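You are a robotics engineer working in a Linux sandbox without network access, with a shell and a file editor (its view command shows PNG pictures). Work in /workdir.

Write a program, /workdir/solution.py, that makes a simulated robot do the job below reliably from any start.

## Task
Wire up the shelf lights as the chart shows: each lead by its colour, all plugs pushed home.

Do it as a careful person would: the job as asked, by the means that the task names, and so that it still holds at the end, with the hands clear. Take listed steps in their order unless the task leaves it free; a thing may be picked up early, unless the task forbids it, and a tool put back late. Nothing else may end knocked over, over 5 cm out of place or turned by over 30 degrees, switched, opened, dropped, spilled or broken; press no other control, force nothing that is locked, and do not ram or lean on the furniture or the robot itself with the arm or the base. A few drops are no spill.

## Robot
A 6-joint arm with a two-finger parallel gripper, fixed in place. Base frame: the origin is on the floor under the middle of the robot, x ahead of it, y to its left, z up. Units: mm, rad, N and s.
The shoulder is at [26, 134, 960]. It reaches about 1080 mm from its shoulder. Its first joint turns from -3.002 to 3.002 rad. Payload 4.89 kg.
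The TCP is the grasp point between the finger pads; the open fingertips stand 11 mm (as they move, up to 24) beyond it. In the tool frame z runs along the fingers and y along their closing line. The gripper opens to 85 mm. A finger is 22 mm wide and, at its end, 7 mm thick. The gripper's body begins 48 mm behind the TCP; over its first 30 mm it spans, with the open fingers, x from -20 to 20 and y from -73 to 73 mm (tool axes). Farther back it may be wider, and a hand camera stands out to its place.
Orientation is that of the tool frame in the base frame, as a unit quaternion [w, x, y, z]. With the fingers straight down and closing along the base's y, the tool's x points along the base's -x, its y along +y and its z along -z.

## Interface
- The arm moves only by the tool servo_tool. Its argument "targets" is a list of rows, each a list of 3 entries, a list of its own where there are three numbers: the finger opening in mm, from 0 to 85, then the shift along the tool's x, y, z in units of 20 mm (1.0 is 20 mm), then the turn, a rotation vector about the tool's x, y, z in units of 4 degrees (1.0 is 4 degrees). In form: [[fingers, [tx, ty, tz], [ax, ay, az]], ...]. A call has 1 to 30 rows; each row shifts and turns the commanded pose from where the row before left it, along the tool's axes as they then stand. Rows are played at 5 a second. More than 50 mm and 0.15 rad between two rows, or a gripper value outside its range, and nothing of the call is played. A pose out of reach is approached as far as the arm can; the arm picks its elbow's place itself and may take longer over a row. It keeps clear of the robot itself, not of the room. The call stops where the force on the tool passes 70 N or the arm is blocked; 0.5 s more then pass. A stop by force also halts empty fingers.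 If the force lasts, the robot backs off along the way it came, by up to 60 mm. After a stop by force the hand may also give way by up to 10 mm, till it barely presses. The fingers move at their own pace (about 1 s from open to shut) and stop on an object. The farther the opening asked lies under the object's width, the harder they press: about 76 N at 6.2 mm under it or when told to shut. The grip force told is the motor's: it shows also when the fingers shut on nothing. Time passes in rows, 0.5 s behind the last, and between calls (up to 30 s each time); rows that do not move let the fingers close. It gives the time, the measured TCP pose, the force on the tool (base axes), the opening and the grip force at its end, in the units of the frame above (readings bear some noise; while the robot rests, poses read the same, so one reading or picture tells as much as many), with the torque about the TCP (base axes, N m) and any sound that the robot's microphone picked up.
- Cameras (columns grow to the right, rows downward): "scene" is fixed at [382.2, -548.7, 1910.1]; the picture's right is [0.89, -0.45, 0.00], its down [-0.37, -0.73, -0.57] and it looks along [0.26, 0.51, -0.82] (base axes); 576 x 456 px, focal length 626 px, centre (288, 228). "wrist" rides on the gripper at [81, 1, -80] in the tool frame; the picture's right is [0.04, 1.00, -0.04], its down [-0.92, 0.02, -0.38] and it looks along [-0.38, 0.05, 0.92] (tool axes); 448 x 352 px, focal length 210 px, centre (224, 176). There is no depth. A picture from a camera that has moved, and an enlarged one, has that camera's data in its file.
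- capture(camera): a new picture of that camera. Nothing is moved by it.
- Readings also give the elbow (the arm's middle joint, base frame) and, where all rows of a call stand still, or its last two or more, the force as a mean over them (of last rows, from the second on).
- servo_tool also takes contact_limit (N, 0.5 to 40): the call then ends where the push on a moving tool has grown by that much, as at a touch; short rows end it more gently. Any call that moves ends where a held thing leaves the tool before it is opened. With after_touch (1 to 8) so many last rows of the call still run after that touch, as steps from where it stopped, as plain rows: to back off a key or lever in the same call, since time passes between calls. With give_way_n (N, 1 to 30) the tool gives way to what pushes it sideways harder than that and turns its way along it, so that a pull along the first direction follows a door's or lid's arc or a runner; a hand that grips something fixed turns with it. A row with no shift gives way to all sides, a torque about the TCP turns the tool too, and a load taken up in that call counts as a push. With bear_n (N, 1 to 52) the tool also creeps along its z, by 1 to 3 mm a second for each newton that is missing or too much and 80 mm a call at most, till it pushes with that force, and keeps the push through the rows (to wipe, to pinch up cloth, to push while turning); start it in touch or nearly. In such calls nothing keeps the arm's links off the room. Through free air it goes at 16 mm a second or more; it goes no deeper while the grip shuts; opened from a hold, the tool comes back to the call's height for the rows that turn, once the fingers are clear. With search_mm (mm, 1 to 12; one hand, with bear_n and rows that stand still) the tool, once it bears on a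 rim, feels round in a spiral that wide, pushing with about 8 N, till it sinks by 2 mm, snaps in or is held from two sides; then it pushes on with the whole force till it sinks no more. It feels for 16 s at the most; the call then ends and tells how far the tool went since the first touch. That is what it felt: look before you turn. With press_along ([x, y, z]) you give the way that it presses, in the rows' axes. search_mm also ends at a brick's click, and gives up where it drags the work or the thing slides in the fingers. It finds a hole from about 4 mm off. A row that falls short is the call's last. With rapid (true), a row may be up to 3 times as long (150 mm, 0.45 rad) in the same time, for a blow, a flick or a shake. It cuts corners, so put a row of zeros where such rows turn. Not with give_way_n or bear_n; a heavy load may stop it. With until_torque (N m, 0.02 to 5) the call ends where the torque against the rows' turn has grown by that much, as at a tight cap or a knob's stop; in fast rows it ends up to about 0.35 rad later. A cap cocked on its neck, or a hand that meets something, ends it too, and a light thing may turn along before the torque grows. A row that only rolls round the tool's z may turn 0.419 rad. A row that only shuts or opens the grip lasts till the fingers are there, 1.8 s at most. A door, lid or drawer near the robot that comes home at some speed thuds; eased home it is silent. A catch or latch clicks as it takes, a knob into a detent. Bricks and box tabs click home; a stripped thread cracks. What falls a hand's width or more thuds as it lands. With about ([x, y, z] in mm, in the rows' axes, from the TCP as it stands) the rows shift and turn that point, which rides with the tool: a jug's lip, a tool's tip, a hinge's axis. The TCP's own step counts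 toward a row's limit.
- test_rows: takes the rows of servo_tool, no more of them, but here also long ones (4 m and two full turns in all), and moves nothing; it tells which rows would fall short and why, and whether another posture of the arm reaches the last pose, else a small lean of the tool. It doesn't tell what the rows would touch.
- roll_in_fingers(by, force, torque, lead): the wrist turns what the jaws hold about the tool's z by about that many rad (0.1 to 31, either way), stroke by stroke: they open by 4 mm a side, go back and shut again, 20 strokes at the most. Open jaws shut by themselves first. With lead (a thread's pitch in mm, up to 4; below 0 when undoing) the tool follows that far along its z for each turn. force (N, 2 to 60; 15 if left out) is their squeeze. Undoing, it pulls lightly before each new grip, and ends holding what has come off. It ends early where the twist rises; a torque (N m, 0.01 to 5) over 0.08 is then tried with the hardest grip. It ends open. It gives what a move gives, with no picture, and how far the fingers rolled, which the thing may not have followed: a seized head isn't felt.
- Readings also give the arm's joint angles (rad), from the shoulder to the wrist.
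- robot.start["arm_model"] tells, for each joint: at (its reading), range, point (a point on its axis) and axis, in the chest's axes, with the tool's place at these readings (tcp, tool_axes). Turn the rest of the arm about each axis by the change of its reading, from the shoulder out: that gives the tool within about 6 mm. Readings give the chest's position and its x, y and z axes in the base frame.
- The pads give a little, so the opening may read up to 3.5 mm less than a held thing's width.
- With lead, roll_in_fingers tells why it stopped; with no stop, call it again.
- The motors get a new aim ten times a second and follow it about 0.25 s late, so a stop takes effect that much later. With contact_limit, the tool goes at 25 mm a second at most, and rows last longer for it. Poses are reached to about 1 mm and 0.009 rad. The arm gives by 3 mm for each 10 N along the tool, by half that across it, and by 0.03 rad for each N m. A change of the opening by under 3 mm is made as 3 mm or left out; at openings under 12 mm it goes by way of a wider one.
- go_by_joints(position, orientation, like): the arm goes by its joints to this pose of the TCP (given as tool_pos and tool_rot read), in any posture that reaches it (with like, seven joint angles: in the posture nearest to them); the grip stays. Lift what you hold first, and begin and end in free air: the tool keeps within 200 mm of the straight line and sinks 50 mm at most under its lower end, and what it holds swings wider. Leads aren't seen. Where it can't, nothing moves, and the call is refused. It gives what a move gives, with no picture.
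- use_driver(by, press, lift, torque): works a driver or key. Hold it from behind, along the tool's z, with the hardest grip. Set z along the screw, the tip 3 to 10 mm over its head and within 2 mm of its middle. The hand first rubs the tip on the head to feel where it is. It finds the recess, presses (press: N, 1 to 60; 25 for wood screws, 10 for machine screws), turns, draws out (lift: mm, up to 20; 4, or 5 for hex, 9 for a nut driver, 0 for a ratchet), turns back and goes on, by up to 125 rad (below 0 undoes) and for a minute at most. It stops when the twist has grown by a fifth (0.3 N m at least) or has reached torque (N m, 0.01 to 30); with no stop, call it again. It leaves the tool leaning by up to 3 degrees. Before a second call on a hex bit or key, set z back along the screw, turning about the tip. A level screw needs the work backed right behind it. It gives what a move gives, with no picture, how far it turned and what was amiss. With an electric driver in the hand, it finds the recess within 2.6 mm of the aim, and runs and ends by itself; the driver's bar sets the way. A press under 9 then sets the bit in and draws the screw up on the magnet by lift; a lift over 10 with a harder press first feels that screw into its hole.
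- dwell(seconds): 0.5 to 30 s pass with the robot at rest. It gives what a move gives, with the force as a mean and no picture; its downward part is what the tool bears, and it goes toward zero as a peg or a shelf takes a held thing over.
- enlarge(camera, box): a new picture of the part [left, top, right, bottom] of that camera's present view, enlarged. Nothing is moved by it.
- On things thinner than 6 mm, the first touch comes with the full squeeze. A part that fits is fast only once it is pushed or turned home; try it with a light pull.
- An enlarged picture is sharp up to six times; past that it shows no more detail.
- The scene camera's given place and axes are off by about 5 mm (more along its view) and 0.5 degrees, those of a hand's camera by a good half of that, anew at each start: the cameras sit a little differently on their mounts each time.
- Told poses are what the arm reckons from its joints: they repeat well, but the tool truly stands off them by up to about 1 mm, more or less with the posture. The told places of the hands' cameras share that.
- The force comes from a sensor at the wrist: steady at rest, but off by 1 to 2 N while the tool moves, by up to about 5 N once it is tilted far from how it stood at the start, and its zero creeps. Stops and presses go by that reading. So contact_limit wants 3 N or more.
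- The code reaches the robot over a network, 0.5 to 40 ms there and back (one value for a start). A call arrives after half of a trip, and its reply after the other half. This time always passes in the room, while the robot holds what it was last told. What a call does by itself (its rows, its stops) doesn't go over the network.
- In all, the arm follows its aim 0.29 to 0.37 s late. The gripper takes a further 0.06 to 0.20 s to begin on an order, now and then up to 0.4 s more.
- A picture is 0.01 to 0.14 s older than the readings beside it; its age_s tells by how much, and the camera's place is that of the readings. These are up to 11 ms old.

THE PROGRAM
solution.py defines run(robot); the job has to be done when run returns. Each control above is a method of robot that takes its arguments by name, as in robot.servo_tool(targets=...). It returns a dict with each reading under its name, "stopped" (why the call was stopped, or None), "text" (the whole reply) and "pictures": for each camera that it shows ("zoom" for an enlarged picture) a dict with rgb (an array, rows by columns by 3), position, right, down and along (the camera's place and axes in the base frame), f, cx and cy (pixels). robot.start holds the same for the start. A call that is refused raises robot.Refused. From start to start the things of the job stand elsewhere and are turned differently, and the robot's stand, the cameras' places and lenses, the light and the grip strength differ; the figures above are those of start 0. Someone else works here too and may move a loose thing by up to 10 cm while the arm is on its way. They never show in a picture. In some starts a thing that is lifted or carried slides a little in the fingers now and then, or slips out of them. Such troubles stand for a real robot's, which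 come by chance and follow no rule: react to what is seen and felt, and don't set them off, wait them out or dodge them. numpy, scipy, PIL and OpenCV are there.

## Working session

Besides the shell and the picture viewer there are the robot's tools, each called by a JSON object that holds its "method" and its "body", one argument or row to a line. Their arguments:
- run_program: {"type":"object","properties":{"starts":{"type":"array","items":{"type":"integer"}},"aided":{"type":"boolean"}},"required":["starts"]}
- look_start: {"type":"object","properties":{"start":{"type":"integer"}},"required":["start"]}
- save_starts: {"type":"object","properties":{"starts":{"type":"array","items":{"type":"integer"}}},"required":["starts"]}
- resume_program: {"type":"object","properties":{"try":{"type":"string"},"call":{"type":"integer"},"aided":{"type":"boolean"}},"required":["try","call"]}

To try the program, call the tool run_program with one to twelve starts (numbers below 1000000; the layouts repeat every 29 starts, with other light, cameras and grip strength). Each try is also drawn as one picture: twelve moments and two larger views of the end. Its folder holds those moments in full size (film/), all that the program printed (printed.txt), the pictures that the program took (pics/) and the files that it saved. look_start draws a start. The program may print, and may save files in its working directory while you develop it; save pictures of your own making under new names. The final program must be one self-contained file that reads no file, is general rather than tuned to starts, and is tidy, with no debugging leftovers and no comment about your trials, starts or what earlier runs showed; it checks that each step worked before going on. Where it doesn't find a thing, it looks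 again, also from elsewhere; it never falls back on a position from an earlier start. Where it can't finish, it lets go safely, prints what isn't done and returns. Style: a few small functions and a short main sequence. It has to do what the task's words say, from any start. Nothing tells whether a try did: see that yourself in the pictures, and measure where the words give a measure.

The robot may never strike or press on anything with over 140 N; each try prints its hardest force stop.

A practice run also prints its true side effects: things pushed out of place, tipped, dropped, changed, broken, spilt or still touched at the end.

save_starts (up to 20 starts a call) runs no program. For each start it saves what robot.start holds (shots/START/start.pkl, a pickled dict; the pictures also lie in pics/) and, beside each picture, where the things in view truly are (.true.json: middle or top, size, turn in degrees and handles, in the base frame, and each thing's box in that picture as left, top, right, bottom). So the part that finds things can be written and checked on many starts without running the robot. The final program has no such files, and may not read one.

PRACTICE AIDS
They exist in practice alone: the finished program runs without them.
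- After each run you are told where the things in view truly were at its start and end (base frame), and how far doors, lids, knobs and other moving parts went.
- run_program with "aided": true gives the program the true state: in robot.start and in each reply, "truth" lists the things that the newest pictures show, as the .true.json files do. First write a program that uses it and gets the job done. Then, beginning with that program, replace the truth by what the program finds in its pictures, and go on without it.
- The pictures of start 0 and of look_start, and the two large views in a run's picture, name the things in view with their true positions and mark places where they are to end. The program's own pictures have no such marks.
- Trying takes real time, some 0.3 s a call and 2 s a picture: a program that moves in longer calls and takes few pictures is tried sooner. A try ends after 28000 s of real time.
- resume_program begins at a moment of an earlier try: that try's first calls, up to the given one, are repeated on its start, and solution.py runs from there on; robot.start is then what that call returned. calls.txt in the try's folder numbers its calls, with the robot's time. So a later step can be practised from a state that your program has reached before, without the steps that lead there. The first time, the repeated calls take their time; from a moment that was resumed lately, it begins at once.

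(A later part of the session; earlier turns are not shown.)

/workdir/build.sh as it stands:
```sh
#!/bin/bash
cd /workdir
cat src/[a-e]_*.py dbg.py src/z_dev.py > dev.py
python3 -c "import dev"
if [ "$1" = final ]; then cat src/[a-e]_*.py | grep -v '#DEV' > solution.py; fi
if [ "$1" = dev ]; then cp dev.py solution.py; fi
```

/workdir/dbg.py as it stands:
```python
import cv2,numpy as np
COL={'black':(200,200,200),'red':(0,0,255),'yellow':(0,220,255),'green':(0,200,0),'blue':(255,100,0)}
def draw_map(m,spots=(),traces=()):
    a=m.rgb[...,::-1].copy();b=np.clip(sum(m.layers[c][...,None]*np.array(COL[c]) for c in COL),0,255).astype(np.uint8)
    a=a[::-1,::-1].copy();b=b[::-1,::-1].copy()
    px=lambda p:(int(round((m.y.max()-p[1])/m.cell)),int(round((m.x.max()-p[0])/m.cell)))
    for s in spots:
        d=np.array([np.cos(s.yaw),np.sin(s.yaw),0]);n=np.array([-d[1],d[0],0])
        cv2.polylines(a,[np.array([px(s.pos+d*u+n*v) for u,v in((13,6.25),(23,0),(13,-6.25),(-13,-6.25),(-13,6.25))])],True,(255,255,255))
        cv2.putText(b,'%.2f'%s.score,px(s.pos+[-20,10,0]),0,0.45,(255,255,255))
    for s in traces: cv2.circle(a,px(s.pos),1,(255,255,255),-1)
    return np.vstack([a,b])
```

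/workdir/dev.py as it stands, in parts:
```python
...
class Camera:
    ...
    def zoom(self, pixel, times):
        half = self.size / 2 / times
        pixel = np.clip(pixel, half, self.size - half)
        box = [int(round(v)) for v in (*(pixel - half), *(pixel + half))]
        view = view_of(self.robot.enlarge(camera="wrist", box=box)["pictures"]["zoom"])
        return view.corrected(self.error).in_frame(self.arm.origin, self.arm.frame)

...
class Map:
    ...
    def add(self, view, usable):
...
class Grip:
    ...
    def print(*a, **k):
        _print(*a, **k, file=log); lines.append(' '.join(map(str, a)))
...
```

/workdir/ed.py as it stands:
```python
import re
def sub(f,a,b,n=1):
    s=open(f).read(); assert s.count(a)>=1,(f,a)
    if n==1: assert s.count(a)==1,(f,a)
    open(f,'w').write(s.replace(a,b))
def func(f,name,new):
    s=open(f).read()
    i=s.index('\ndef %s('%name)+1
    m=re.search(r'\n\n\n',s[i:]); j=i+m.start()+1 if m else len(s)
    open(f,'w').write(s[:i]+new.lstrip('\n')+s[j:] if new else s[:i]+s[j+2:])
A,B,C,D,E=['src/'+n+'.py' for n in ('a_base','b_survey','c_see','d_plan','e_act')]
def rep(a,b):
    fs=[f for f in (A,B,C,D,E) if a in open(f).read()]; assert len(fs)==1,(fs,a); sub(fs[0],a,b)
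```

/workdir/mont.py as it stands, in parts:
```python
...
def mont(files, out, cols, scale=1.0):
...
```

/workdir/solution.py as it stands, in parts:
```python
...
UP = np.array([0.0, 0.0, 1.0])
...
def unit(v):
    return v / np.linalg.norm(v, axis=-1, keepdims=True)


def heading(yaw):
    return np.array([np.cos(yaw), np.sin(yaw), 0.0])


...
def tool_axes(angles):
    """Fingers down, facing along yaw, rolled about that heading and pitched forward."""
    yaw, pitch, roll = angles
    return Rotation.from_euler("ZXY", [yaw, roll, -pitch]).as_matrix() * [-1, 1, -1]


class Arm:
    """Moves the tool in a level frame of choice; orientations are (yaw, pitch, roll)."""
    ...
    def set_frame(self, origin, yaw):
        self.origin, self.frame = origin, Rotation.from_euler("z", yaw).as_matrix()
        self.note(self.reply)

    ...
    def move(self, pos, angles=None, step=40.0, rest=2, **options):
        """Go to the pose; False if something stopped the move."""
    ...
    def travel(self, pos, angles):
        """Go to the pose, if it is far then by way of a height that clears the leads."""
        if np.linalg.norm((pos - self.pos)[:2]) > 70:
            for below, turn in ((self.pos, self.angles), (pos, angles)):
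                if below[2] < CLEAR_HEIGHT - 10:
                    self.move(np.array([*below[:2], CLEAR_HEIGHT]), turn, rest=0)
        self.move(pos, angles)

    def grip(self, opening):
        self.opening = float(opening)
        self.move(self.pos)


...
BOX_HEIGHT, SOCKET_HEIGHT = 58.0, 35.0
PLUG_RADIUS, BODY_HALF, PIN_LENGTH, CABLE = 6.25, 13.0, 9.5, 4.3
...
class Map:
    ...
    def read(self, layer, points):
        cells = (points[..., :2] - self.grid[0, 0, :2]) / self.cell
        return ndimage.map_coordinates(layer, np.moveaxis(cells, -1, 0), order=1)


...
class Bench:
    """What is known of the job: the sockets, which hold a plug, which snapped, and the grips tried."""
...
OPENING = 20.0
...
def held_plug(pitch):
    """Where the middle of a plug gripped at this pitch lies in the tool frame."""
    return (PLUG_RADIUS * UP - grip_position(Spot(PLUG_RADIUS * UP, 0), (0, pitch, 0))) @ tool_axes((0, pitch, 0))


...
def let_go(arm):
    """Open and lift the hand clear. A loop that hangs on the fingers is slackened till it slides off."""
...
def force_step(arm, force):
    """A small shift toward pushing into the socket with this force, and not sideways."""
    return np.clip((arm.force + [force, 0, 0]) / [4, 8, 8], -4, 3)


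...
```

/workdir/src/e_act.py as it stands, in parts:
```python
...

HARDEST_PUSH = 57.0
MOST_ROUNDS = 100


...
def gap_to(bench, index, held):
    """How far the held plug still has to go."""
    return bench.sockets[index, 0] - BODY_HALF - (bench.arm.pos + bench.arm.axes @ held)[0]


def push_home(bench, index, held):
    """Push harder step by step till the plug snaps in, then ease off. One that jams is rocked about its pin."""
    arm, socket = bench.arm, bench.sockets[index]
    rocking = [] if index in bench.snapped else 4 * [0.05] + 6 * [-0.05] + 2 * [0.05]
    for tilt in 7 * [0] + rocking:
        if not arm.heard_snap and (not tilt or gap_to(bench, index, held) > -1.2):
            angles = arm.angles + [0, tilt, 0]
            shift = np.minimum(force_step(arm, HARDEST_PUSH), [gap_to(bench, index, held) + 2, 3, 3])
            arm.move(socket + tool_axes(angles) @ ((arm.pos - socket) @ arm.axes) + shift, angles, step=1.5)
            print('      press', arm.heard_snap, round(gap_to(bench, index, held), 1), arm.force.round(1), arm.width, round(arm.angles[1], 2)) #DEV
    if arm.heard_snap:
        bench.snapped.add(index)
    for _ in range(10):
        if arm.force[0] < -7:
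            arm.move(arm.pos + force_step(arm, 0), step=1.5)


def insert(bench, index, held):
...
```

View /workdir/v/a.png

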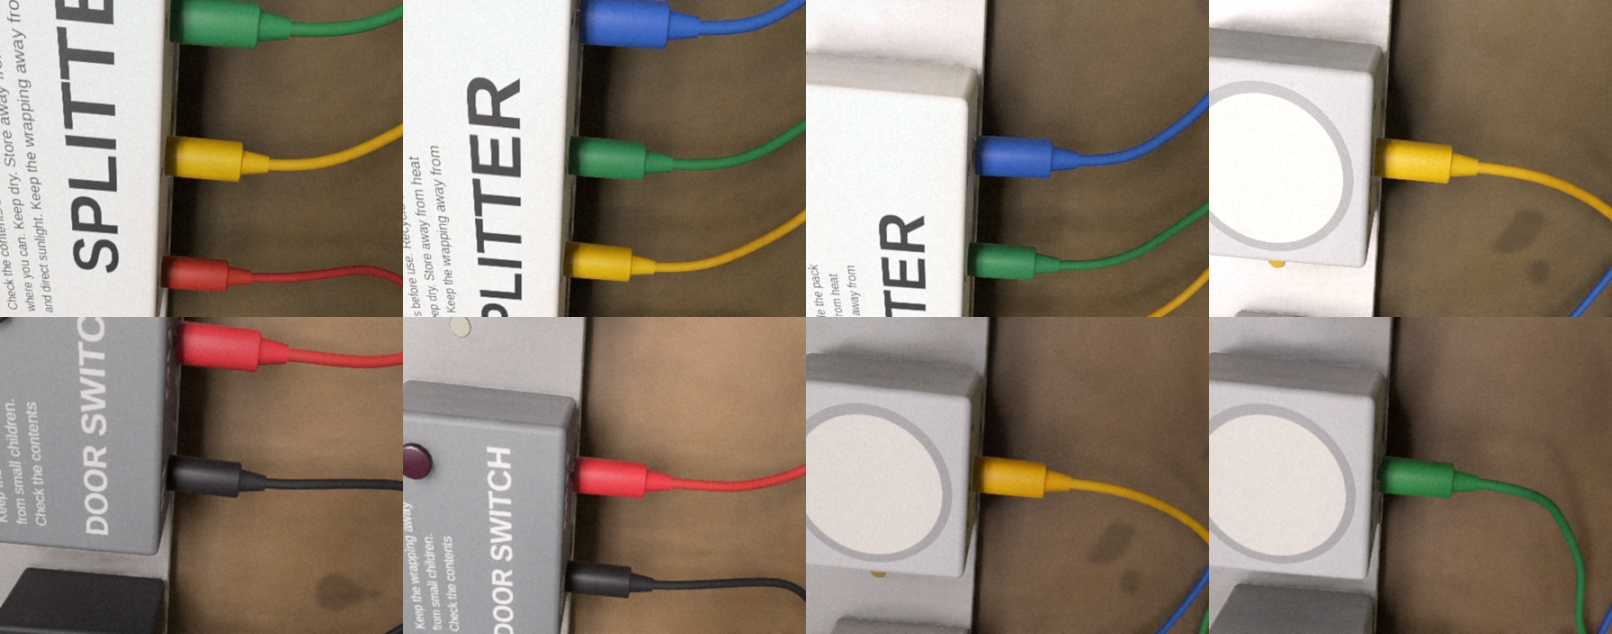

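{"method": "run_program", "body": {
  "starts": [320024,320025,320026,320027,320028]
}}

```text
start 320024: the program ran to its end; ended at 1088 s after 518 calls; force stops 0; side effects: none; picture: runs/058_start320024/film.png
truly, at the start (base frame, mm): black lead middle [687.0, 258.0, 735.0]; black plug middle [669.0, 396.0, 738.0], turned -177.0 degrees; black plug middle [723.0, 131.0, 738.0], turned 21.0 degrees; red lead middle [640.0, 209.0, 735.0]; red plug middle [636.0, 348.0, 738.0], turned -167.0 degrees; red plug middle [640.0, 69.0, 738.0], turned 16.0 degrees; yellow lead middle [595.0, 679.0, 734.0]; yellow plug middle [588.0, 859.0, 738.0], turned 74.0 degrees; yellow plug middle [627.0, 501.0, 738.0], turned 27.0 degrees; green lead middle [671.0, 454.0, 734.0]; green plug middle [642.0, 653.0, 738.0], turned 12.0 degrees; green plug middle [701.0, 255.0, 738.0], turned 177.0 degrees; blue lead middle [534.0, 597.0, 734.0]; blue plug middle [499.0, 804.0, 738.0], turned 35.0 degrees; blue plug middle [535.0, 385.0, 738.0], turned -147.0 degrees
truly, at the end (base frame, mm): black lead middle [580.0, 747.0, 758.0]; black plug middle [646.0, 808.0, 767.0], turned 100.0 degrees; black plug middle [657.0, 720.0, 767.0], turned -84.0 degrees; red lead middle [595.0, 631.0, 756.0]; red plug middle [662.0, 676.0, 767.0], turned 88.0 degrees; red plug middle [673.0, 585.0, 767.0], turned 91.0 degrees; yellow lead middle [610.0, 428.0, 750.0]; yellow plug middle [680.0, 538.0, 767.0], turned -81.0 degrees; yellow plug middle [706.0, 341.0, 766.0], turned 166.0 degrees; green lead middle [621.0, 355.0, 748.0]; green plug middle [718.0, 242.0, 767.0], turned -63.0 degrees; green plug middle [686.0, 496.0, 767.0], turned 98.0 degrees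; blue lead middle [630.0, 291.0, 748.0]; blue plug middle [691.0, 454.0, 767.0], turned -87.0 degrees; blue plug middle [731.0, 143.0, 767.0], turned 104.0 degrees
The green lead caught on something; looking again.
All ten plugs are home.

start 320025: the program ran to its end; ended at 1693 s after 843 calls; force stops 0; side effects: none; picture: runs/058_start320025/film.png
truly, at the start (base frame, mm): black lead middle [524.0, 32.0, 747.0]; black plug middle [513.0, 172.0, 750.0], turned 9.0 degrees; black plug middle [533.0, -109.0, 750.0], turned 9.0 degrees; red lead middle [564.0, 16.0, 747.0]; red plug middle [593.0, 141.0, 750.0], turned -32.0 degrees; red plug middle [631.0, -75.0, 750.0], turned -119.0 degrees; yellow lead middle [500.0, 498.0, 748.0]; yellow plug middle [500.0, 652.0, 750.0], turned -175.0 degrees; yellow plug middle [551.0, 339.0, 750.0], turned 1.0 degrees; green lead middle [535.0, 258.0, 747.0]; green plug middle [513.0, 456.0, 751.0], turned 49.0 degrees; green plug middle [488.0, 84.0, 751.0], turned -71.0 degrees; blue lead middle [482.0, 505.0, 747.0]; blue plug middle [463.0, 725.0, 750.0], turned 10.0 degrees; blue plug middle [506.0, 286.0, 750.0], turned 156.0 degrees
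truly, at the end (base frame, mm): black lead middle [521.0, 626.0, 769.0]; black plug middle [590.0, 669.0, 779.0], turned -43.0 degrees; black plug middle [600.0, 581.0, 779.0], turned -85.0 degrees; red lead middle [545.0, 493.0, 777.0]; red plug middle [607.0, 537.0, 779.0], turned -83.0 degrees; red plug middle [617.0, 447.0, 780.0], turned -81.0 degrees; yellow lead middle [552.0, 290.0, 764.0]; yellow plug middle [623.0, 399.0, 780.0], turned -92.0 degrees; yellow plug middle [648.0, 202.0, 779.0], turned 169.0 degrees; green lead middle [562.0, 220.0, 760.0]; green plug middle [629.0, 357.0, 779.0], turned -84.0 degrees; green plug middle [660.0, 103.0, 779.0], turned 56.0 degrees; blue lead middle [572.0, 149.0, 760.0]; blue plug middle [634.0, 314.0, 779.0], turned -79.0 degrees; blue plug middle [672.0, 4.0, 779.0], turned 131.0 degrees
The red lead could not be gripped; looking again.
The red lead could not be gripped; looking again.
The red lead could not be gripped; looking again.
The loose plug of the red lead cannot be taken; laying the lead out anew.
The blue lead could not be gripped; looking again.
All ten plugs are home.

start 320026: the program ran to its end; ended at 1063 s after 553 calls; force stops 0; side effects: none; picture: runs/058_start320026/film.png
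truly, at the start (base frame, mm): black lead middle [543.0, 53.0, 751.0]; black plug middle [507.0, 189.0, 754.0], turned -168.0 degrees; black plug middle [563.0, -86.0, 754.0], turned 10.0 degrees; red lead middle [621.0, 80.0, 751.0]; red plug middle [575.0, 209.0, 754.0], turned -167.0 degrees; red plug middle [639.0, -47.0, 754.0], turned -23.0 degrees; yellow lead middle [670.0, 456.0, 751.0]; yellow plug middle [644.0, 632.0, 754.0], turned 16.0 degrees; yellow plug middle [680.0, 281.0, 754.0], turned -171.0 degrees; green lead middle [607.0, 221.0, 752.0]; green plug middle [570.0, 416.0, 754.0], turned 29.0 degrees; green plug middle [659.0, 36.0, 754.0], turned -129.0 degrees; blue lead middle [546.0, 500.0, 750.0]; blue plug middle [564.0, 720.0, 754.0], turned 1.0 degrees; blue plug middle [531.0, 280.0, 754.0], turned 160.0 degrees
truly, at the end (base frame, mm): black lead middle [632.0, 616.0, 774.0]; black plug middle [710.0, 656.0, 783.0], turned 85.0 degrees; black plug middle [705.0, 567.0, 783.0], turned -92.0 degrees; red lead middle [631.0, 465.0, 773.0]; red plug middle [702.0, 523.0, 783.0], turned 68.0 degrees; red plug middle [697.0, 431.0, 783.0], turned 96.0 degrees; yellow lead middle [605.0, 294.0, 769.0]; yellow plug middle [694.0, 384.0, 783.0], turned -51.0 degrees; yellow plug middle [683.0, 186.0, 783.0], turned -103.0 degrees; green lead middle [602.0, 220.0, 764.0]; green plug middle [692.0, 341.0, 783.0], turned 138.0 degrees; green plug middle [677.0, 86.0, 783.0], turned 103.0 degrees; blue lead middle [597.0, 147.0, 765.0]; blue plug middle [689.0, 299.0, 783.0], turned -86.0 degrees; blue plug middle [671.0, -14.0, 783.0], turned -131.0 degrees; wiring chart middle [944.0, 419.0, 878.0], turned -84.0 degrees
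All ten plugs are home.

start 320027: the program ran to its end; ended at 1103 s after 545 calls; force stops 0; side effects: none; picture: runs/058_start320027/film.png
truly, at the start (base frame, mm): black lead middle [483.0, 158.0, 750.0]; black plug middle [444.0, 293.0, 753.0], turned 34.0 degrees; black plug middle [523.0, 27.0, 753.0], turned 48.0 degrees; red lead middle [594.0, 262.0, 750.0]; red plug middle [576.0, 401.0, 753.0], turned 13.0 degrees; red plug middle [606.0, 121.0, 753.0], turned 165.0 degrees; yellow lead middle [509.0, 580.0, 751.0]; yellow plug middle [511.0, 755.0, 753.0], turned -3.0 degrees; yellow plug middle [577.0, 432.0, 753.0], turned 37.0 degrees; green lead middle [539.0, 390.0, 750.0]; green plug middle [520.0, 590.0, 753.0], turned 16.0 degrees; green plug middle [569.0, 192.0, 753.0], turned -171.0 degrees; blue lead middle [410.0, 664.0, 750.0]; blue plug middle [355.0, 866.0, 753.0], turned -4.0 degrees; blue plug middle [504.0, 472.0, 753.0], turned 15.0 degrees
truly, at the end (base frame, mm): black lead middle [436.0, 760.0, 772.0]; black plug middle [520.0, 729.0, 782.0], turned -25.0 degrees; red lead middle [466.0, 622.0, 776.0]; red plug middle [529.0, 686.0, 782.0], turned -104.0 degrees; red plug middle [550.0, 597.0, 782.0], turned -72.0 degrees; yellow lead middle [505.0, 427.0, 769.0]; yellow plug middle [560.0, 549.0, 782.0], turned -81.0 degrees; yellow plug middle [603.0, 356.0, 782.0], turned 49.0 degrees; green lead middle [516.0, 366.0, 763.0]; green plug middle [569.0, 508.0, 782.0], turned -78.0 degrees; green plug middle [625.0, 259.0, 782.0], turned -143.0 degrees; blue lead middle [533.0, 296.0, 763.0]; blue plug middle [579.0, 467.0, 782.0], turned -79.0 degrees; blue plug middle [646.0, 161.0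, 782.0], turned -178.0 degrees; wiring chart middle [810.0, 543.0, 883.0], turned -81.0 degrees
All ten plugs are home.

start 320028: the program ran to its end; ended at 973 s after 485 calls; force stops 0; side effects: none; picture: runs/058_start320028/film.png
truly, at the start (base frame, mm): black lead middle [565.0, 9.0, 736.0]; black plug middle [514.0, 132.0, 740.0], turned -152.0 degrees; black plug middle [532.0, -115.0, 740.0], turned -36.0 degrees; red lead middle [619.0, -25.0, 736.0]; red plug middle [610.0, 112.0, 740.0], turned -163.0 degrees; red plug middle [583.0, -161.0, 740.0], turned -16.0 degrees; yellow lead middle [543.0, 406.0, 736.0]; yellow plug middle [607.0, 558.0, 740.0], turned -49.0 degrees; yellow plug middle [595.0, 264.0, 740.0], turned 55.0 degrees; green lead middle [459.0, 291.0, 735.0]; green plug middle [468.0, 470.0, 740.0], turned -22.0 degrees; green plug middle [566.0, 135.0, 740.0], turned -133.0 degrees; blue lead middle [560.0, 492.0, 737.0]; blue plug middle [508.0, 692.0, 740.0], turned -143.0 degrees; blue plug middle [628.0, 293.0, 740.0], turned 41.0 degrees
truly, at the end (base frame, mm): black lead middle [549.0, 554.0, 760.0]; black plug middle [621.0, 609.0, 768.0], turned -56.0 degrees; black plug middle [627.0, 521.0, 769.0], turned -89.0 degrees; red lead middle [556.0, 426.0, 758.0]; red plug middle [629.0, 476.0, 768.0], turned 7.0 degrees; red plug middle [634.0, 386.0, 769.0], turned -88.0 degrees; yellow lead middle [560.0, 226.0, 755.0]; yellow plug middle [636.0, 337.0, 769.0], turned -86.0 degrees; yellow plug middle [648.0, 139.0, 769.0], turned 98.0 degrees; green lead middle [563.0, 165.0, 750.0]; green plug middle [638.0, 294.0, 769.0], turned -89.0 degrees; green plug middle [653.0, 39.0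, 769.0], turned -103.0 degrees; blue lead middle [565.0, 87.0, 752.0]; blue plug middle [641.0, 251.0, 768.0], turned -83.0 degrees; blue plug middle [659.0, -60.0, 768.0], turned -133.0 degrees; wiring chart middle [909.0, 285.0, 857.0], turned -96.0 degrees
The green lead caught on something; looking again.
All ten plugs are home.
```

```bash
cd /workdir && python3 - <<'EOF'
import glob,cv2
from mont import mont
def last(r,k): return cv2.imread(sorted(glob.glob(f'runs/{r}/pics/*zoom.png'))[-10+k])
crop=lambda i:i[125:235,160:310]
mont([crop(last('057_start320016',k)) for k in (1,2,3,8)]+[crop(last('057_start320015',6)),crop(last('058_start320027',0)),crop(last('058_start320025',1)),crop(last('058_start320025',2))],'v/a.png',4,2.8)
EOF
cat hx.py | head -60; cat src/x_exp.py; cat src/z_dev.py; tail -3 runs/057_start320016/calls.txt
```

```text
import pickle,glob
def harness(pk,index,body):
    d=pickle.load(open(pk,'rb'))
    s=open('hx.txt').read()%(d['pos'].tolist(),d['axes'].tolist(),d['held'].tolist(),index)+body
    open('solution.py','w').write(''.join(open(f).read() for f in sorted(glob.glob('src/[a-e]_*.py')))+"_n=[0]\nnp.set_printoptions(precision=1, suppress=True, linewidth=200, legacy='1.25')\n"+s)

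def resume(R,step,body='    wire_up(bench)\n',steps=60):
    d=pickle.load(open('%s/s%02d.pkl'%(R,step),'rb')); print('call',d['call'])
    src=''.join(open(f).read() for f in sorted(glob.glob('src/[a-e]_*.py'))).replace('    feel_table(bench, bench.overview())\n','').replace('range(MOST_ROUNDS)','range(%d)'%steps)
    open('solution.py','w').write(src+"""
def run(robot):
    import pickle
    d=pickle.loads(%r)
    arm=Arm.__new__(Arm); arm.robot,arm.opening,arm.reply,arm.heard_snap=robot,OPENING,robot.start,False
    arm.shoulder,arm.origin,arm.frame=d['shoulder'],d['origin'],d['frame']; arm.note(robot.start)
    camera=Camera.__new__(Camera); camera.robot,camera.arm,camera.error,camera.mount,camera.size=robot,arm,d['error'],View(**d['mount']),np.array([448,352])
    bench=Bench.__new__(Bench); bench.__dict__.update(d['bench'],arm=arm,camera=camera,tried=[],misses=0,stalls=0)
"""%pickle.dumps(d)+body+"    show('over', bench.overview(), []); print(bench.plugged,bench.snapped)\n"+open('dbg.py').read()+open('src/z_dev.py').read())

def run(robot):
    np.set_printoptions(precision=0, suppress=True, linewidth=200, legacy='1.25')
    r=robot.start
    R=Rotation.from_quat(np.roll(r['tool_rot'],-1)).as_matrix()
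    F=R@np.array([[0.0029904281079411814, -0.9999946537870347, 0.0013227762772415395], [-0.9999943971619427, -0.002992412007160359, -0.0015003716545835145], [0.0015043219248919266, -0.0013182821123720475, -0.9999979995719084]]).T; yaw=np.arctan2(F[1,0],F[0,0]); F=Rotation.from_euler('z',yaw).as_matrix()
    O=np.array(r['tool_pos'])-F@np.array([-191.61684913748573, 167.37515005897802, 24.121163042033]); held=np.array([-1.6092715033759888, -0.0, 18.037693290312294])
    arm=Arm.__new__(Arm); arm.robot,arm.opening,arm.reply,arm.snaps=robot,0.0,r,0; arm.shoulder=np.array([26,134,960.]); arm.set_frame(O,yaw)
    def tr():
        r=robot.capture(camera='scene'); print(arm.pos,round(arm.angles[0],1),[((t['centre']-O)@F) for t in r['truth'] if 'plug' in t['name'] and 'black' in t['name'] and np.linalg.norm((t['centre']-O)@F-arm.pos)>40],[(np.round(((t['centre']-O)@F-arm.pos)@arm.axes-held,1).tolist(),t['tilt']) for t in robot.capture(camera='wrist')['truth'] if 'plug' in t['name'] and np.linalg.norm((t['centre']-O)@F-arm.pos)<40])
    H=HH
    rise(arm,40); tr()
    for y in (248,450,560,620,660):
        carry(arm,held,np.array([-135,y,H]),(1.5,0,0)); tr()
    carry(arm,held,np.array([-135,685,50]),(1.5,0,0)); tr()
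    carry(arm,held,np.array([-102,678,50]),(0.7,0,0)); tr()
    carry(arm,held,np.array([-70,671,50]),(0,0,0)); tr()
    carry(arm,held,np.array([-34,671,35]),(0,0,0)); tr()


np.set_printoptions(precision=1, suppress=True, linewidth=200, legacy='1.25')
_n = [0]
def keep(bench, step):
    import pickle
    a, c = bench.arm, bench.camera
    pickle.dump(dict(origin=a.origin, frame=a.frame, shoulder=a.shoulder, mount=vars(replace(c.mount, rgb=None)), error=c.error, call=_W[0].n,
                     bench={k: v for k, v in vars(bench).items() if k not in ('arm', 'camera', 'tried')}), open('s%02d.pkl' % step, 'wb'))
_W = [None]
def show(name, seen, spots, grip=None):
    _n[0] += 1
    cv2.imwrite('d%03d_%s.jpg' % (_n[0], name), draw_map(seen, spots, [grip.spot] if grip else []))
def snap_hand(bench, held, name):
    _n[0] += 1
    v = bench.camera.zoom(bench.camera.pixels(bench.arm.pos + bench.arm.axes @ held), 4)
    cv2.imwrite('d%03d_%s.png' % (_n[0], name), v.rgb[..., ::-1])
    import pickle
    pickle.dump(dict(view=vars(v), pos=bench.arm.pos, axes=bench.arm.axes, held=held, angles=bench.arm.angles, width=bench.arm.width), open('d%03d_%s.pkl' % (_n[0], name), 'wb'))
_run = run
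_print = print
def run(robot):
    global print
    log = open('log.txt', 'w', buffering=1)
    lines = []
    def print(*a, **k):
        _print(*a, **k, file=log); lines.append(' '.join(map(str, a)))
    class W:
        start = robot.start; Refused = robot.Refused; n = 0
        def __getattr__(s, name):
            def f(**k):
                r = getattr(robot, name)(**k); W.n += 1
                ex = [l for l in r['text'].split('\n') if l.startswith('heard') or 'short' in l]
                if name == 'servo_tool' and (r['stopped'] and (k.get('contact_limit') in (None, 5, 6) or 'as much as was asked' not in r['stopped']) or (ex and ex != ['heard: snap'])):
                    print('   [call %d t %.0f %s %s F %s w %s]' % (W.n, r['time'], (r['stopped'] or '')[:110], ex, r['wrist_force'], r['grip_width']))
                return r
            return f
    _W[0] = W
    _run(W())
    _print(lines[-1], 'failed steps', sum('FAILED' in l for l in lines), 'aside', sum('aside' in l for l in lines))
531 1097.3 s enlarge
532 1098.4 s servo_tool
533 1103.6 s servo_tool
```

View /workdir/v/a.png

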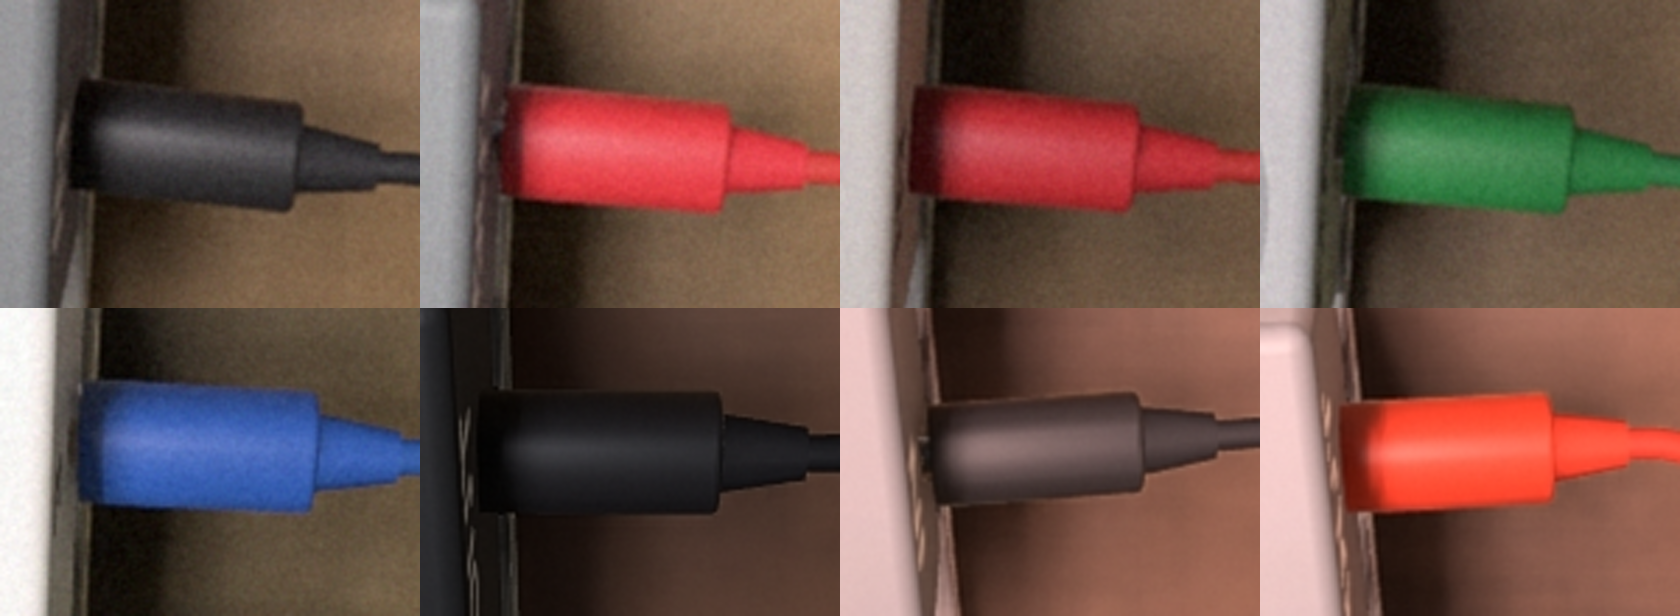

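```bash
cd /workdir && cat final_v11.py > solution.py && cat >> solution.py <<'EOF'


def run(robot):
    np.set_printoptions(precision=2, suppress=True, linewidth=200, legacy='1.25')
    P=np.array([(850,534),(842,445),(837,401),(831,310),(826,262),(823,220),(819,177),(809,65),(798,-35),(790,-134)],float)
    P=np.column_stack([P,np.full(10,769.2)])
    arm=Arm.__new__(Arm); arm.robot,arm.opening,arm.reply,arm.heard_snap=robot,OPENING,robot.start,False
    arm.shoulder=np.array([26,0,960.])
    left=unit(P[0]-P[-1]); yaw=np.arctan2(-left[0],left[1])
    arm.set_frame(P[-1]+heading(yaw)*(BODY_HALF+1)-SOCKET_HEIGHT*UP,yaw)
    bench=Bench.__new__(Bench); bench.arm=arm; bench.snapped=set(range(10))
    bench.sockets=(P-arm.origin)@arm.frame*[0,1,1]
    def tr(tag,index=None):
        out={}
        for t in robot.capture(camera='wrist')['truth']:
            if 'plug' in t['name']:
                p=(np.array(t['centre'])-arm.origin)@arm.frame
                out[int(np.abs(bench.sockets[:,1]-p[1]).argmin())]=(round(p[0]+BODY_HALF,2),t['centre'])
        print(tag, out.get(index) if index is not None else sorted((k,v[0]) for k,v in out.items()), 'F',arm.force.round(1),'x',arm.pos[0].round(2),'snap',arm.heard_snap)
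    tr('all')
    for index in (2,8):
        socket,angles=bench.sockets[index],(0,0.24,0)
        axes,held=tool_axes(angles),held_plug(angles[1])
        pos=socket-[BODY_HALF+1.5,0,0]-axes@held
        arm.travel(pos-50*axes[:,2],angles); tr('above',index)
        print(arm.move(pos,angles,step=5,contact_limit=5)); arm.grip(0); print(arm.width); tr('gripped',index)
        for _ in range(3): arm.move(arm.pos+force_step(arm,-6),step=1.5)
        tr('pull',index)
        for _ in range(6): arm.move(arm.pos+force_step(arm,55),step=1.5)
        tr('push',index)
        for _ in range(10):
            if arm.force[0]<-7: arm.move(arm.pos+force_step(arm,0),step=1.5)
        tr('eased',index)
        let_go(arm); tr('free',index)
    arm.travel(np.array([-160.0,330,250]),(0,0,0)); tr('all')
EOF
```

```text
(no output)
```

{"method": "resume_program", "body": {
  "try": "057_start320016",
  "call": 533,
  "aided": true
}}

```text
start 320016: the program ran to its end; ended at 1192 s after 57 calls; force stops 0; side effects: none; picture: runs/059_start320016/film.png
truly, at the start (base frame, mm): black lead middle [672.0, -82.0, 737.0]; black plug middle [658.0, 58.0, 740.0], turned 150.0 degrees; black plug middle [692.0, -220.0, 740.0], turned 23.0 degrees; red lead middle [743.0, -8.0, 741.0]; red plug middle [798.0, 115.0, 741.0], turned -138.0 degrees; red plug middle [779.0, -96.0, 741.0], turned -2.0 degrees; yellow lead middle [692.0, 429.0, 737.0]; yellow plug middle [723.0, 596.0, 740.0], turned -27.0 degrees; yellow plug middle [735.0, 258.0, 740.0], turned 18.0 degrees; green lead middle [763.0, 69.0, 737.0]; green plug middle [785.0, 269.0, 740.0], turned 2.0 degrees; green plug middle [741.0, -131.0, 740.0], turned 0.0 degrees; blue lead middle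 [745.0, 345.0, 737.0]; blue plug middle [776.0, 554.0, 740.0], turned -26.0 degrees; blue plug middle [705.0, 143.0, 740.0], turned -38.0 degrees
truly, at the end (base frame, mm): black lead middle [771.0, 495.0, 761.0]; black plug middle [850.0, 534.0, 769.0], turned 84.0 degrees; black plug middle [842.0, 445.0, 770.0], turned 27.0 degrees; red lead middle [760.0, 359.0, 759.0]; red plug middle [839.0, 401.0, 769.0], turned 22.0 degrees; red plug middle [831.0, 310.0, 769.0], turned -94.0 degrees; yellow lead middle [733.0, 170.0, 753.0]; yellow plug middle [826.0, 262.0, 769.0], turned -94.0 degrees; yellow plug middle [809.0, 65.0, 769.0], turned 110.0 degrees; green lead middle [731.0, 105.0, 750.0]; green plug middle [823.0, 220.0, 769.0], turned 77.0 degrees; green plug middle [799.0, -35.0, 769.0], turned -157.0 degrees; blue lead middle [724.0, 32.0, 749.0]; blue plug middle [819.0, 177.0, 769.0], turned 55.0 degrees; wiring chart middle [1059.0, 118.0, 865.0], turned -88.0 degrees
all [(0, -1.0), (1, -1.01), (2, -2.05), (3, 0.12), (4, -0.57), (5, 0.2), (6, 0.06), (7, 0.12), (8, -1.89), (9, -1.0)] F [ 0.1 -1.3  0.4] x -159.11 snap False
above (-2.05, [837.0, 401.0, 769.0]) F [ 0.4 -0.4 -0.3] x -33.09 snap False
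True
12.4
gripped (-2.05, [837.0, 401.0, 769.0]) F [-0.8  1.9  0.3] x -20.9 snap False
pull (-2.05, [837.0, 401.0, 769.0]) F [6.2 2.3 0. ] x -21.0 snap False
push (-0.06, [839.0, 401.0, 769.0]) F [-29.7  -3.    1.3] x -15.4 snap False
eased (-0.06, [839.0, 401.0, 769.0]) F [-6.3  2.9 -2. ] x -15.89 snap False
free (-0.06, [839.0, 401.0, 769.0]) F [ 0.4 -0.5 -0.4] x -14.3 snap False
above (-1.89, [798.0, -35.0, 769.0]) F [-0.3 -0.   0.4] x -33.36 snap False
True
12.4
gripped (-1.89, [798.0, -35.0, 769.0]) F [-0.7 -1.3  0.2] x -21.15 snap False
pull (-1.89, [798.0, -35.0, 769.0]) F [7.  0.4 0.3] x -21.24 snap False
push (0.1, [800.0, -35.0, 769.0]) F [-30.   -1.2   2.4] x -15.11 snap False
eased (-0.89, [799.0, -35.0, 769.0]) F [-7.   0.6 -3.4] x -15.5 snap False
free (-0.89, [799.0, -35.0, 769.0]) F [ 0.1 -0.5 -0.8] x -15.66 snap False
all [(0, -1.0), (1, -1.01), (2, -0.06), (3, 0.12), (4, -0.57), (5, 0.2), (6, 0.06), (7, 0.12), (8, -0.89), (9, -1.0)] F [ 0.4 -1.   0.4] x -160.8 snap False
```

```bash
cd /workdir && cp solution.py exp_seat.py && cp final_v11.py solution.py
```

```text
(no output)
```

```bash
cd /workdir && cmp solution.py final_v11.py; python3 - <<'EOF'
import glob,re,numpy as np
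for R in sorted(glob.glob('runs/055_*')):
    L=open(R+'/log.txt').read().split('\n'); out=[]; last=None; n=0
    for l in L:
        m=re.match(r'\s+(push snap|press|search snap) (True|False) (\S+) \[\s*(\S+)',l)
        if m: last=m; n=n+1 if m[1]=='press' else 0
        s=re.match(r'\s+seat (\d) \[\s*(\S+)',l)
        if s and last:
            out.append('%s:%s n%d g%s F%.0f'%(s[1],s[2],n,last[3],-float(last[4]))); last=None
    print(R[-6:],' | '.join(out))
EOF
grep -h -A14 "push snap" runs/055_start310020/log.txt | grep "push\|press\|seat" | head -40
```

```text
310016 0:-4.1 n0 g-1.0 F11 | 0:-4.1 n0 g-0.9 F12 | 1:-0.6 n0 g0.6 F13 | 2:-3.4 n0 g-0.1 F8 | 3:-0.9 n10 g-1.1 F48 | 9:-0.5 n0 g0.5 F18 | 6:-0.9 n0 g-0.6 F13 | 8:-1. n0 g-0.8 F9 | 5:-1.1 n0 g-0.9 F9 | 7:-3.3 n0 g0.5 F11 | 4:-2.6 n0 g-1.0 F13 | 1:-1.2 n7 g7.8 F49
310017 0:-4.8 n1 g-2.3 F15 | 1:-0.4 n3 g-0.7 F16 | 2:-1. n0 g-1.0 F16 | 3:-0. n0 g-0.1 F15 | 9:0.6 n0 g-0.0 F14 | 6:-0. n1 g-1.4 F20 | 8:-0. n3 g-0.1 F17 | 5:-0. n5 g-1.1 F31 | 7:-0.5 n6 g-1.2 F37 | 4:-1.1 n0 g-0.9 F15
310018 0:-1.8 n2 g-1.1 F20 | 1:-2.4 n0 g-0.2 F16 | 2:-3.9 n1 g-0.7 F17 | 3:-3.2 n3 g-0.4 F17 | 9:-3.6 n0 g1.3 F17 | 6:-2.9 n1 g-0.5 F21 | 8:-3.1 n0 g-0.1 F16 | 5:-2.9 n0 g-0.7 F14 | 7:-3.7 n3 g-0.2 F16 | 4:-3.5 n0 g-0.4 F14
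310019 0:-7.6 n0 g0.3 F14 | 1:-1.5 n0 g-0.8 F12 | 2:-2.5 n0 g-0.3 F10 | 3:-1.9 n0 g-0.8 F12 | 9:-1. n0 g-0.2 F10 | 6:-2.5 n0 g0.4 F17 | 8:-1. n0 g-0.5 F15 | 5:-0.4 n0 g-0.5 F13 | 7:-3. n0 g0.2 F9 | 4:-3.5 n0 g0.4 F14
310020 0:-2.5 n4 g-2.3 F39 | 1:-2. n6 g-1.1 F30 | 2:-1.9 n3 g-1.4 F33 | 2:-2.4 n5 g1.2 F30 | 2:-2.4 n5 g0.6 F30 | 3:-2.6 n5 g-0.4 F32 | 9:-1.5 n5 g0.0 F30 | 6:-1.7 n4 g0.5 F23 | 8:-2. n5 g-0.6 F29 | 5:-2.3 n1 g-1.1 F18 | 7:-2.4 n4 g-0.7 F45 | 4:-3. n5 g-0.9 F26
rt8701 0:-2.5 n1 g-1.3 F16 | 1:-1.6 n0 g-0.9 F14 | 2:-2. n1 g-1.0 F17 | 3:-2. n0 g-0.9 F12 | 9:-1. n1 g-1.5 F16 | 6:-1. n0 g-0.8 F9 | 8:-1.3 n1 g-1.2 F20 | 5:-2. n0 g-0.5 F11 | 7:-2.3 n3 g-0.8 F18 | 4:-2.7 n4 g-0.4 F24
rt8714 0:-2. n4 g-0.0 F24 | 1:-1.9 n1 g-0.4 F21 | 2:-3.1 n1 g-0.6 F18 | 3:-3.4 n1 g-0.2 F18 | 9:-2. n2 g-0.9 F25 | 6:-2.7 n3 g0.1 F19 | 8:-2.2 n1 g-1.0 F19 | 5:-2.8 n4 g-0.7 F23 | 7:-5. n2 g-1.1 F22 | 4:-3.9 n1 g-0.7 F21
rt8717 0:-3.8 n0 g-1.3 F10 | 1:-2.4 n0 g-0.2 F14 | 2:-1. n0 g-0.8 F13 | 3:-1.6 n1 g-0.6 F18 | 9:-1. n0 g-0.1 F14 | 6:-1.4 n0 g0.1 F14 | 8:-1. n1 g-0.6 F17 | 5:-1.9 n1 g-0.5 F17 | 7:-2.3 n0 g-0.3 F10 | 4:-2. n0 g-0.8 F11
rt8719 0:-2.7 n1 g-1.8 F14 | 1:-2. n0 g-1.3 F8 | 2:-2.8 n1 g-0.4 F17 | 3:-3. n5 g-2.7 F37 | 9:-1.5 n0 g-0.4 F12 | 6:-2.5 n0 g-0.4 F13 | 8:-1.8 n0 g-0.7 F10 | 5:-2.1 n1 g-0.1 F19 | 7:-2.5 n0 g-1.0 F11 | 4:-3. n0 g-0.3 F9
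rt8724 0:-0.5 n1 g0.4 F19 | 1:0. n2 g-1.3 F22 | 2:-1.8 n4 g0.0 F22 | 3:-0.8 n5 g-0.8 F27 | 9:-0.5 n4 g-0.3 F24 | 6:-0.5 n2 g-0.9 F24 | 8:-0. n2 g-0.7 F24 | 5:-0.4 n2 g-0.3 F24 | 7:-1.2 n4 g-0.5 F21 | 4:-1.5 n2 g0.5 F24
rt8725 0:-4.6 n0 g-0.8 F6 | 1:-1.4 n0 g-0.1 F14 | 2:-1.8 n0 g-0.9 F6 | 3:-1.3 n0 g-0.4 F9 | 9:-0.6 n0 g-0.4 F13 | 6:-1. n0 g-0.9 F13 | 8:-1. n0 g-0.3 F12 | 5:-1. n0 g-0.4 F10 | 7:-2.3 n0 g-0.6 F14 | 4:-2. n0 g-0.9 F14
rt8727 0:-1. n1 g-1.0 F18 | 1:-0.8 n0 g0.3 F13 | 2:-2.5 n0 g0.3 F14 | 3:-1.9 n0 g-0.6 F13 | 9:0.1 n0 g0.0 F19 | 6:-0.1 n1 g-0.4 F18 | 8:-0.5 n0 g-0.1 F16 | 5:-0.5 n0 g1.1 F20 | 7:-1.8 n0 g-0.2 F14 | 4:-1.7 n0 g-0.6 F13
   push snap False 1.2 [-19.9  -4.9   4.3] 12.4
      press False 1.2 [-26.9  -4.7   5.4] 12.4 -0.02
      press False 1.1 [-35.   -4.7   4.5] 12.4 -0.03
      press False 1.0 [-42.1  -4.6   5.5] 12.4 -0.03
      press True -2.3 [-39.2  -3.2   3.2] 12.4 -0.03
   seat 0 [-2.5  0.   0. ] 0.0 0.92
   push snap False 3.6 [ 0.1  0.8 -0.2] 13.7
      press False 3.7 [-7.2 -0.5  3.2] 13.7 -0.02
      press False 3.6 [-16.2  -1.5   3.4] 13.7 -0.03
      press False 3.5 [-23.   -2.6   4.2] 13.7 -0.04
      press False 3.9 [-30.5  -1.4   3.2] 13.7 -0.05
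      press False 0.3 [-28.4  -1.2   2.3] 13.7 -0.04
      press True -1.1 [-29.9  -1.9   1.4] 13.7 -0.04
   seat 1 [-2.   0.5  0. ] 0.0 0.93
   push snap False 3.0 [-20.8  -4.6   2.9] 12.4
      press False 2.9 [-27.3  -4.6   4.2] 12.4 -0.02
      press False 2.9 [-35.2  -3.5   5.5] 12.4 -0.03
      press True -1.4 [-33.3  -3.2   1.8] 12.4 -0.03
   seat 2 [-1.9  1.3  0. ] 0.06 0.91
   push snap False 5.1 [-0.5  0.2 -1.3] 12.4
      press False 5.2 [-9.2 -3.7  2. ] 12.4 -0.0
      press False 5.2 [-16.7  -2.9   1.7] 12.4 -0.01
      press False 5.1 [-23.6  -3.8   2.7] 12.4 -0.02
      press False 5.0 [-31.6  -3.1   4.1] 12.4 -0.02
      press True 1.2 [-29.8  -2.8   3. ] 12.4 -0.02
   seat 2 [-2.4  1.2  0. ] 0.06 0.91
   push snap False 4.6 [ 0.4  0.2 -0.4] 12.4
      press False 4.6 [-8.1 -2.4 -0.4] 12.4 -0.01
      press False 4.6 [-16.7  -2.9   1.7] 12.4 -0.01
      press False 4.5 [-25.8  -2.5   3. ] 12.4 -0.02
      press False 4.6 [-32.8  -4.7   4.7] 12.4 -0.03
      press True 0.6 [-30.4  -0.7   1.3] 12.4 -0.03
   seat 2 [-2.4  1.6  0. ] 0.07 0.91
   push snap False 4.0 [-0.2 -0.3 -1.5] 12.4
      press False 4.1 [-8.3 -0.9  3. ] 12.4 -0.02
      press False 4.0 [-18.2  -2.4   3.2] 12.4 -0.03
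      press False 4.0 [-24.4  -2.3   4.9] 12.4 -0.04
      press False 4.0 [-34.1  -3.5   7.3] 12.4 -0.05
      press True -0.4 [-31.8  -1.7   3.8] 12.4 -0.05
   seat 3 [-2.6  1.5  0. ] 0.06 0.91
```

```bash
cd /workdir && python3 - <<'EOF'
from ed import *
rep("HARDEST_PUSH = 57.0\n","HARDEST_PUSH = 57.0\nSEATING_PUSH = 18.0  # added to the push at the snap, which comes just before the plug bottoms\n")
rep('''    """Push harder step by step till the plug snaps in, then ease off. One that jams is rocked about its pin."""''',
    '''    """Push harder step by step till the plug snaps in, seat it and ease off. One that jams is rocked about its pin."""''')
rep('''        bench.snapped.add(index)
''','''        bench.snapped.add(index)
        seating = min(SEATING_PUSH - arm.force[0], HARDEST_PUSH)
        for _ in range(3):
            arm.move(arm.pos + force_step(arm, seating), step=1.5)
            print('      seating', round(gap_to(bench, index, held), 1), arm.force.round(1), arm.width) #DEV
''')
EOF
./build.sh dev
```

```text
(no output)
```

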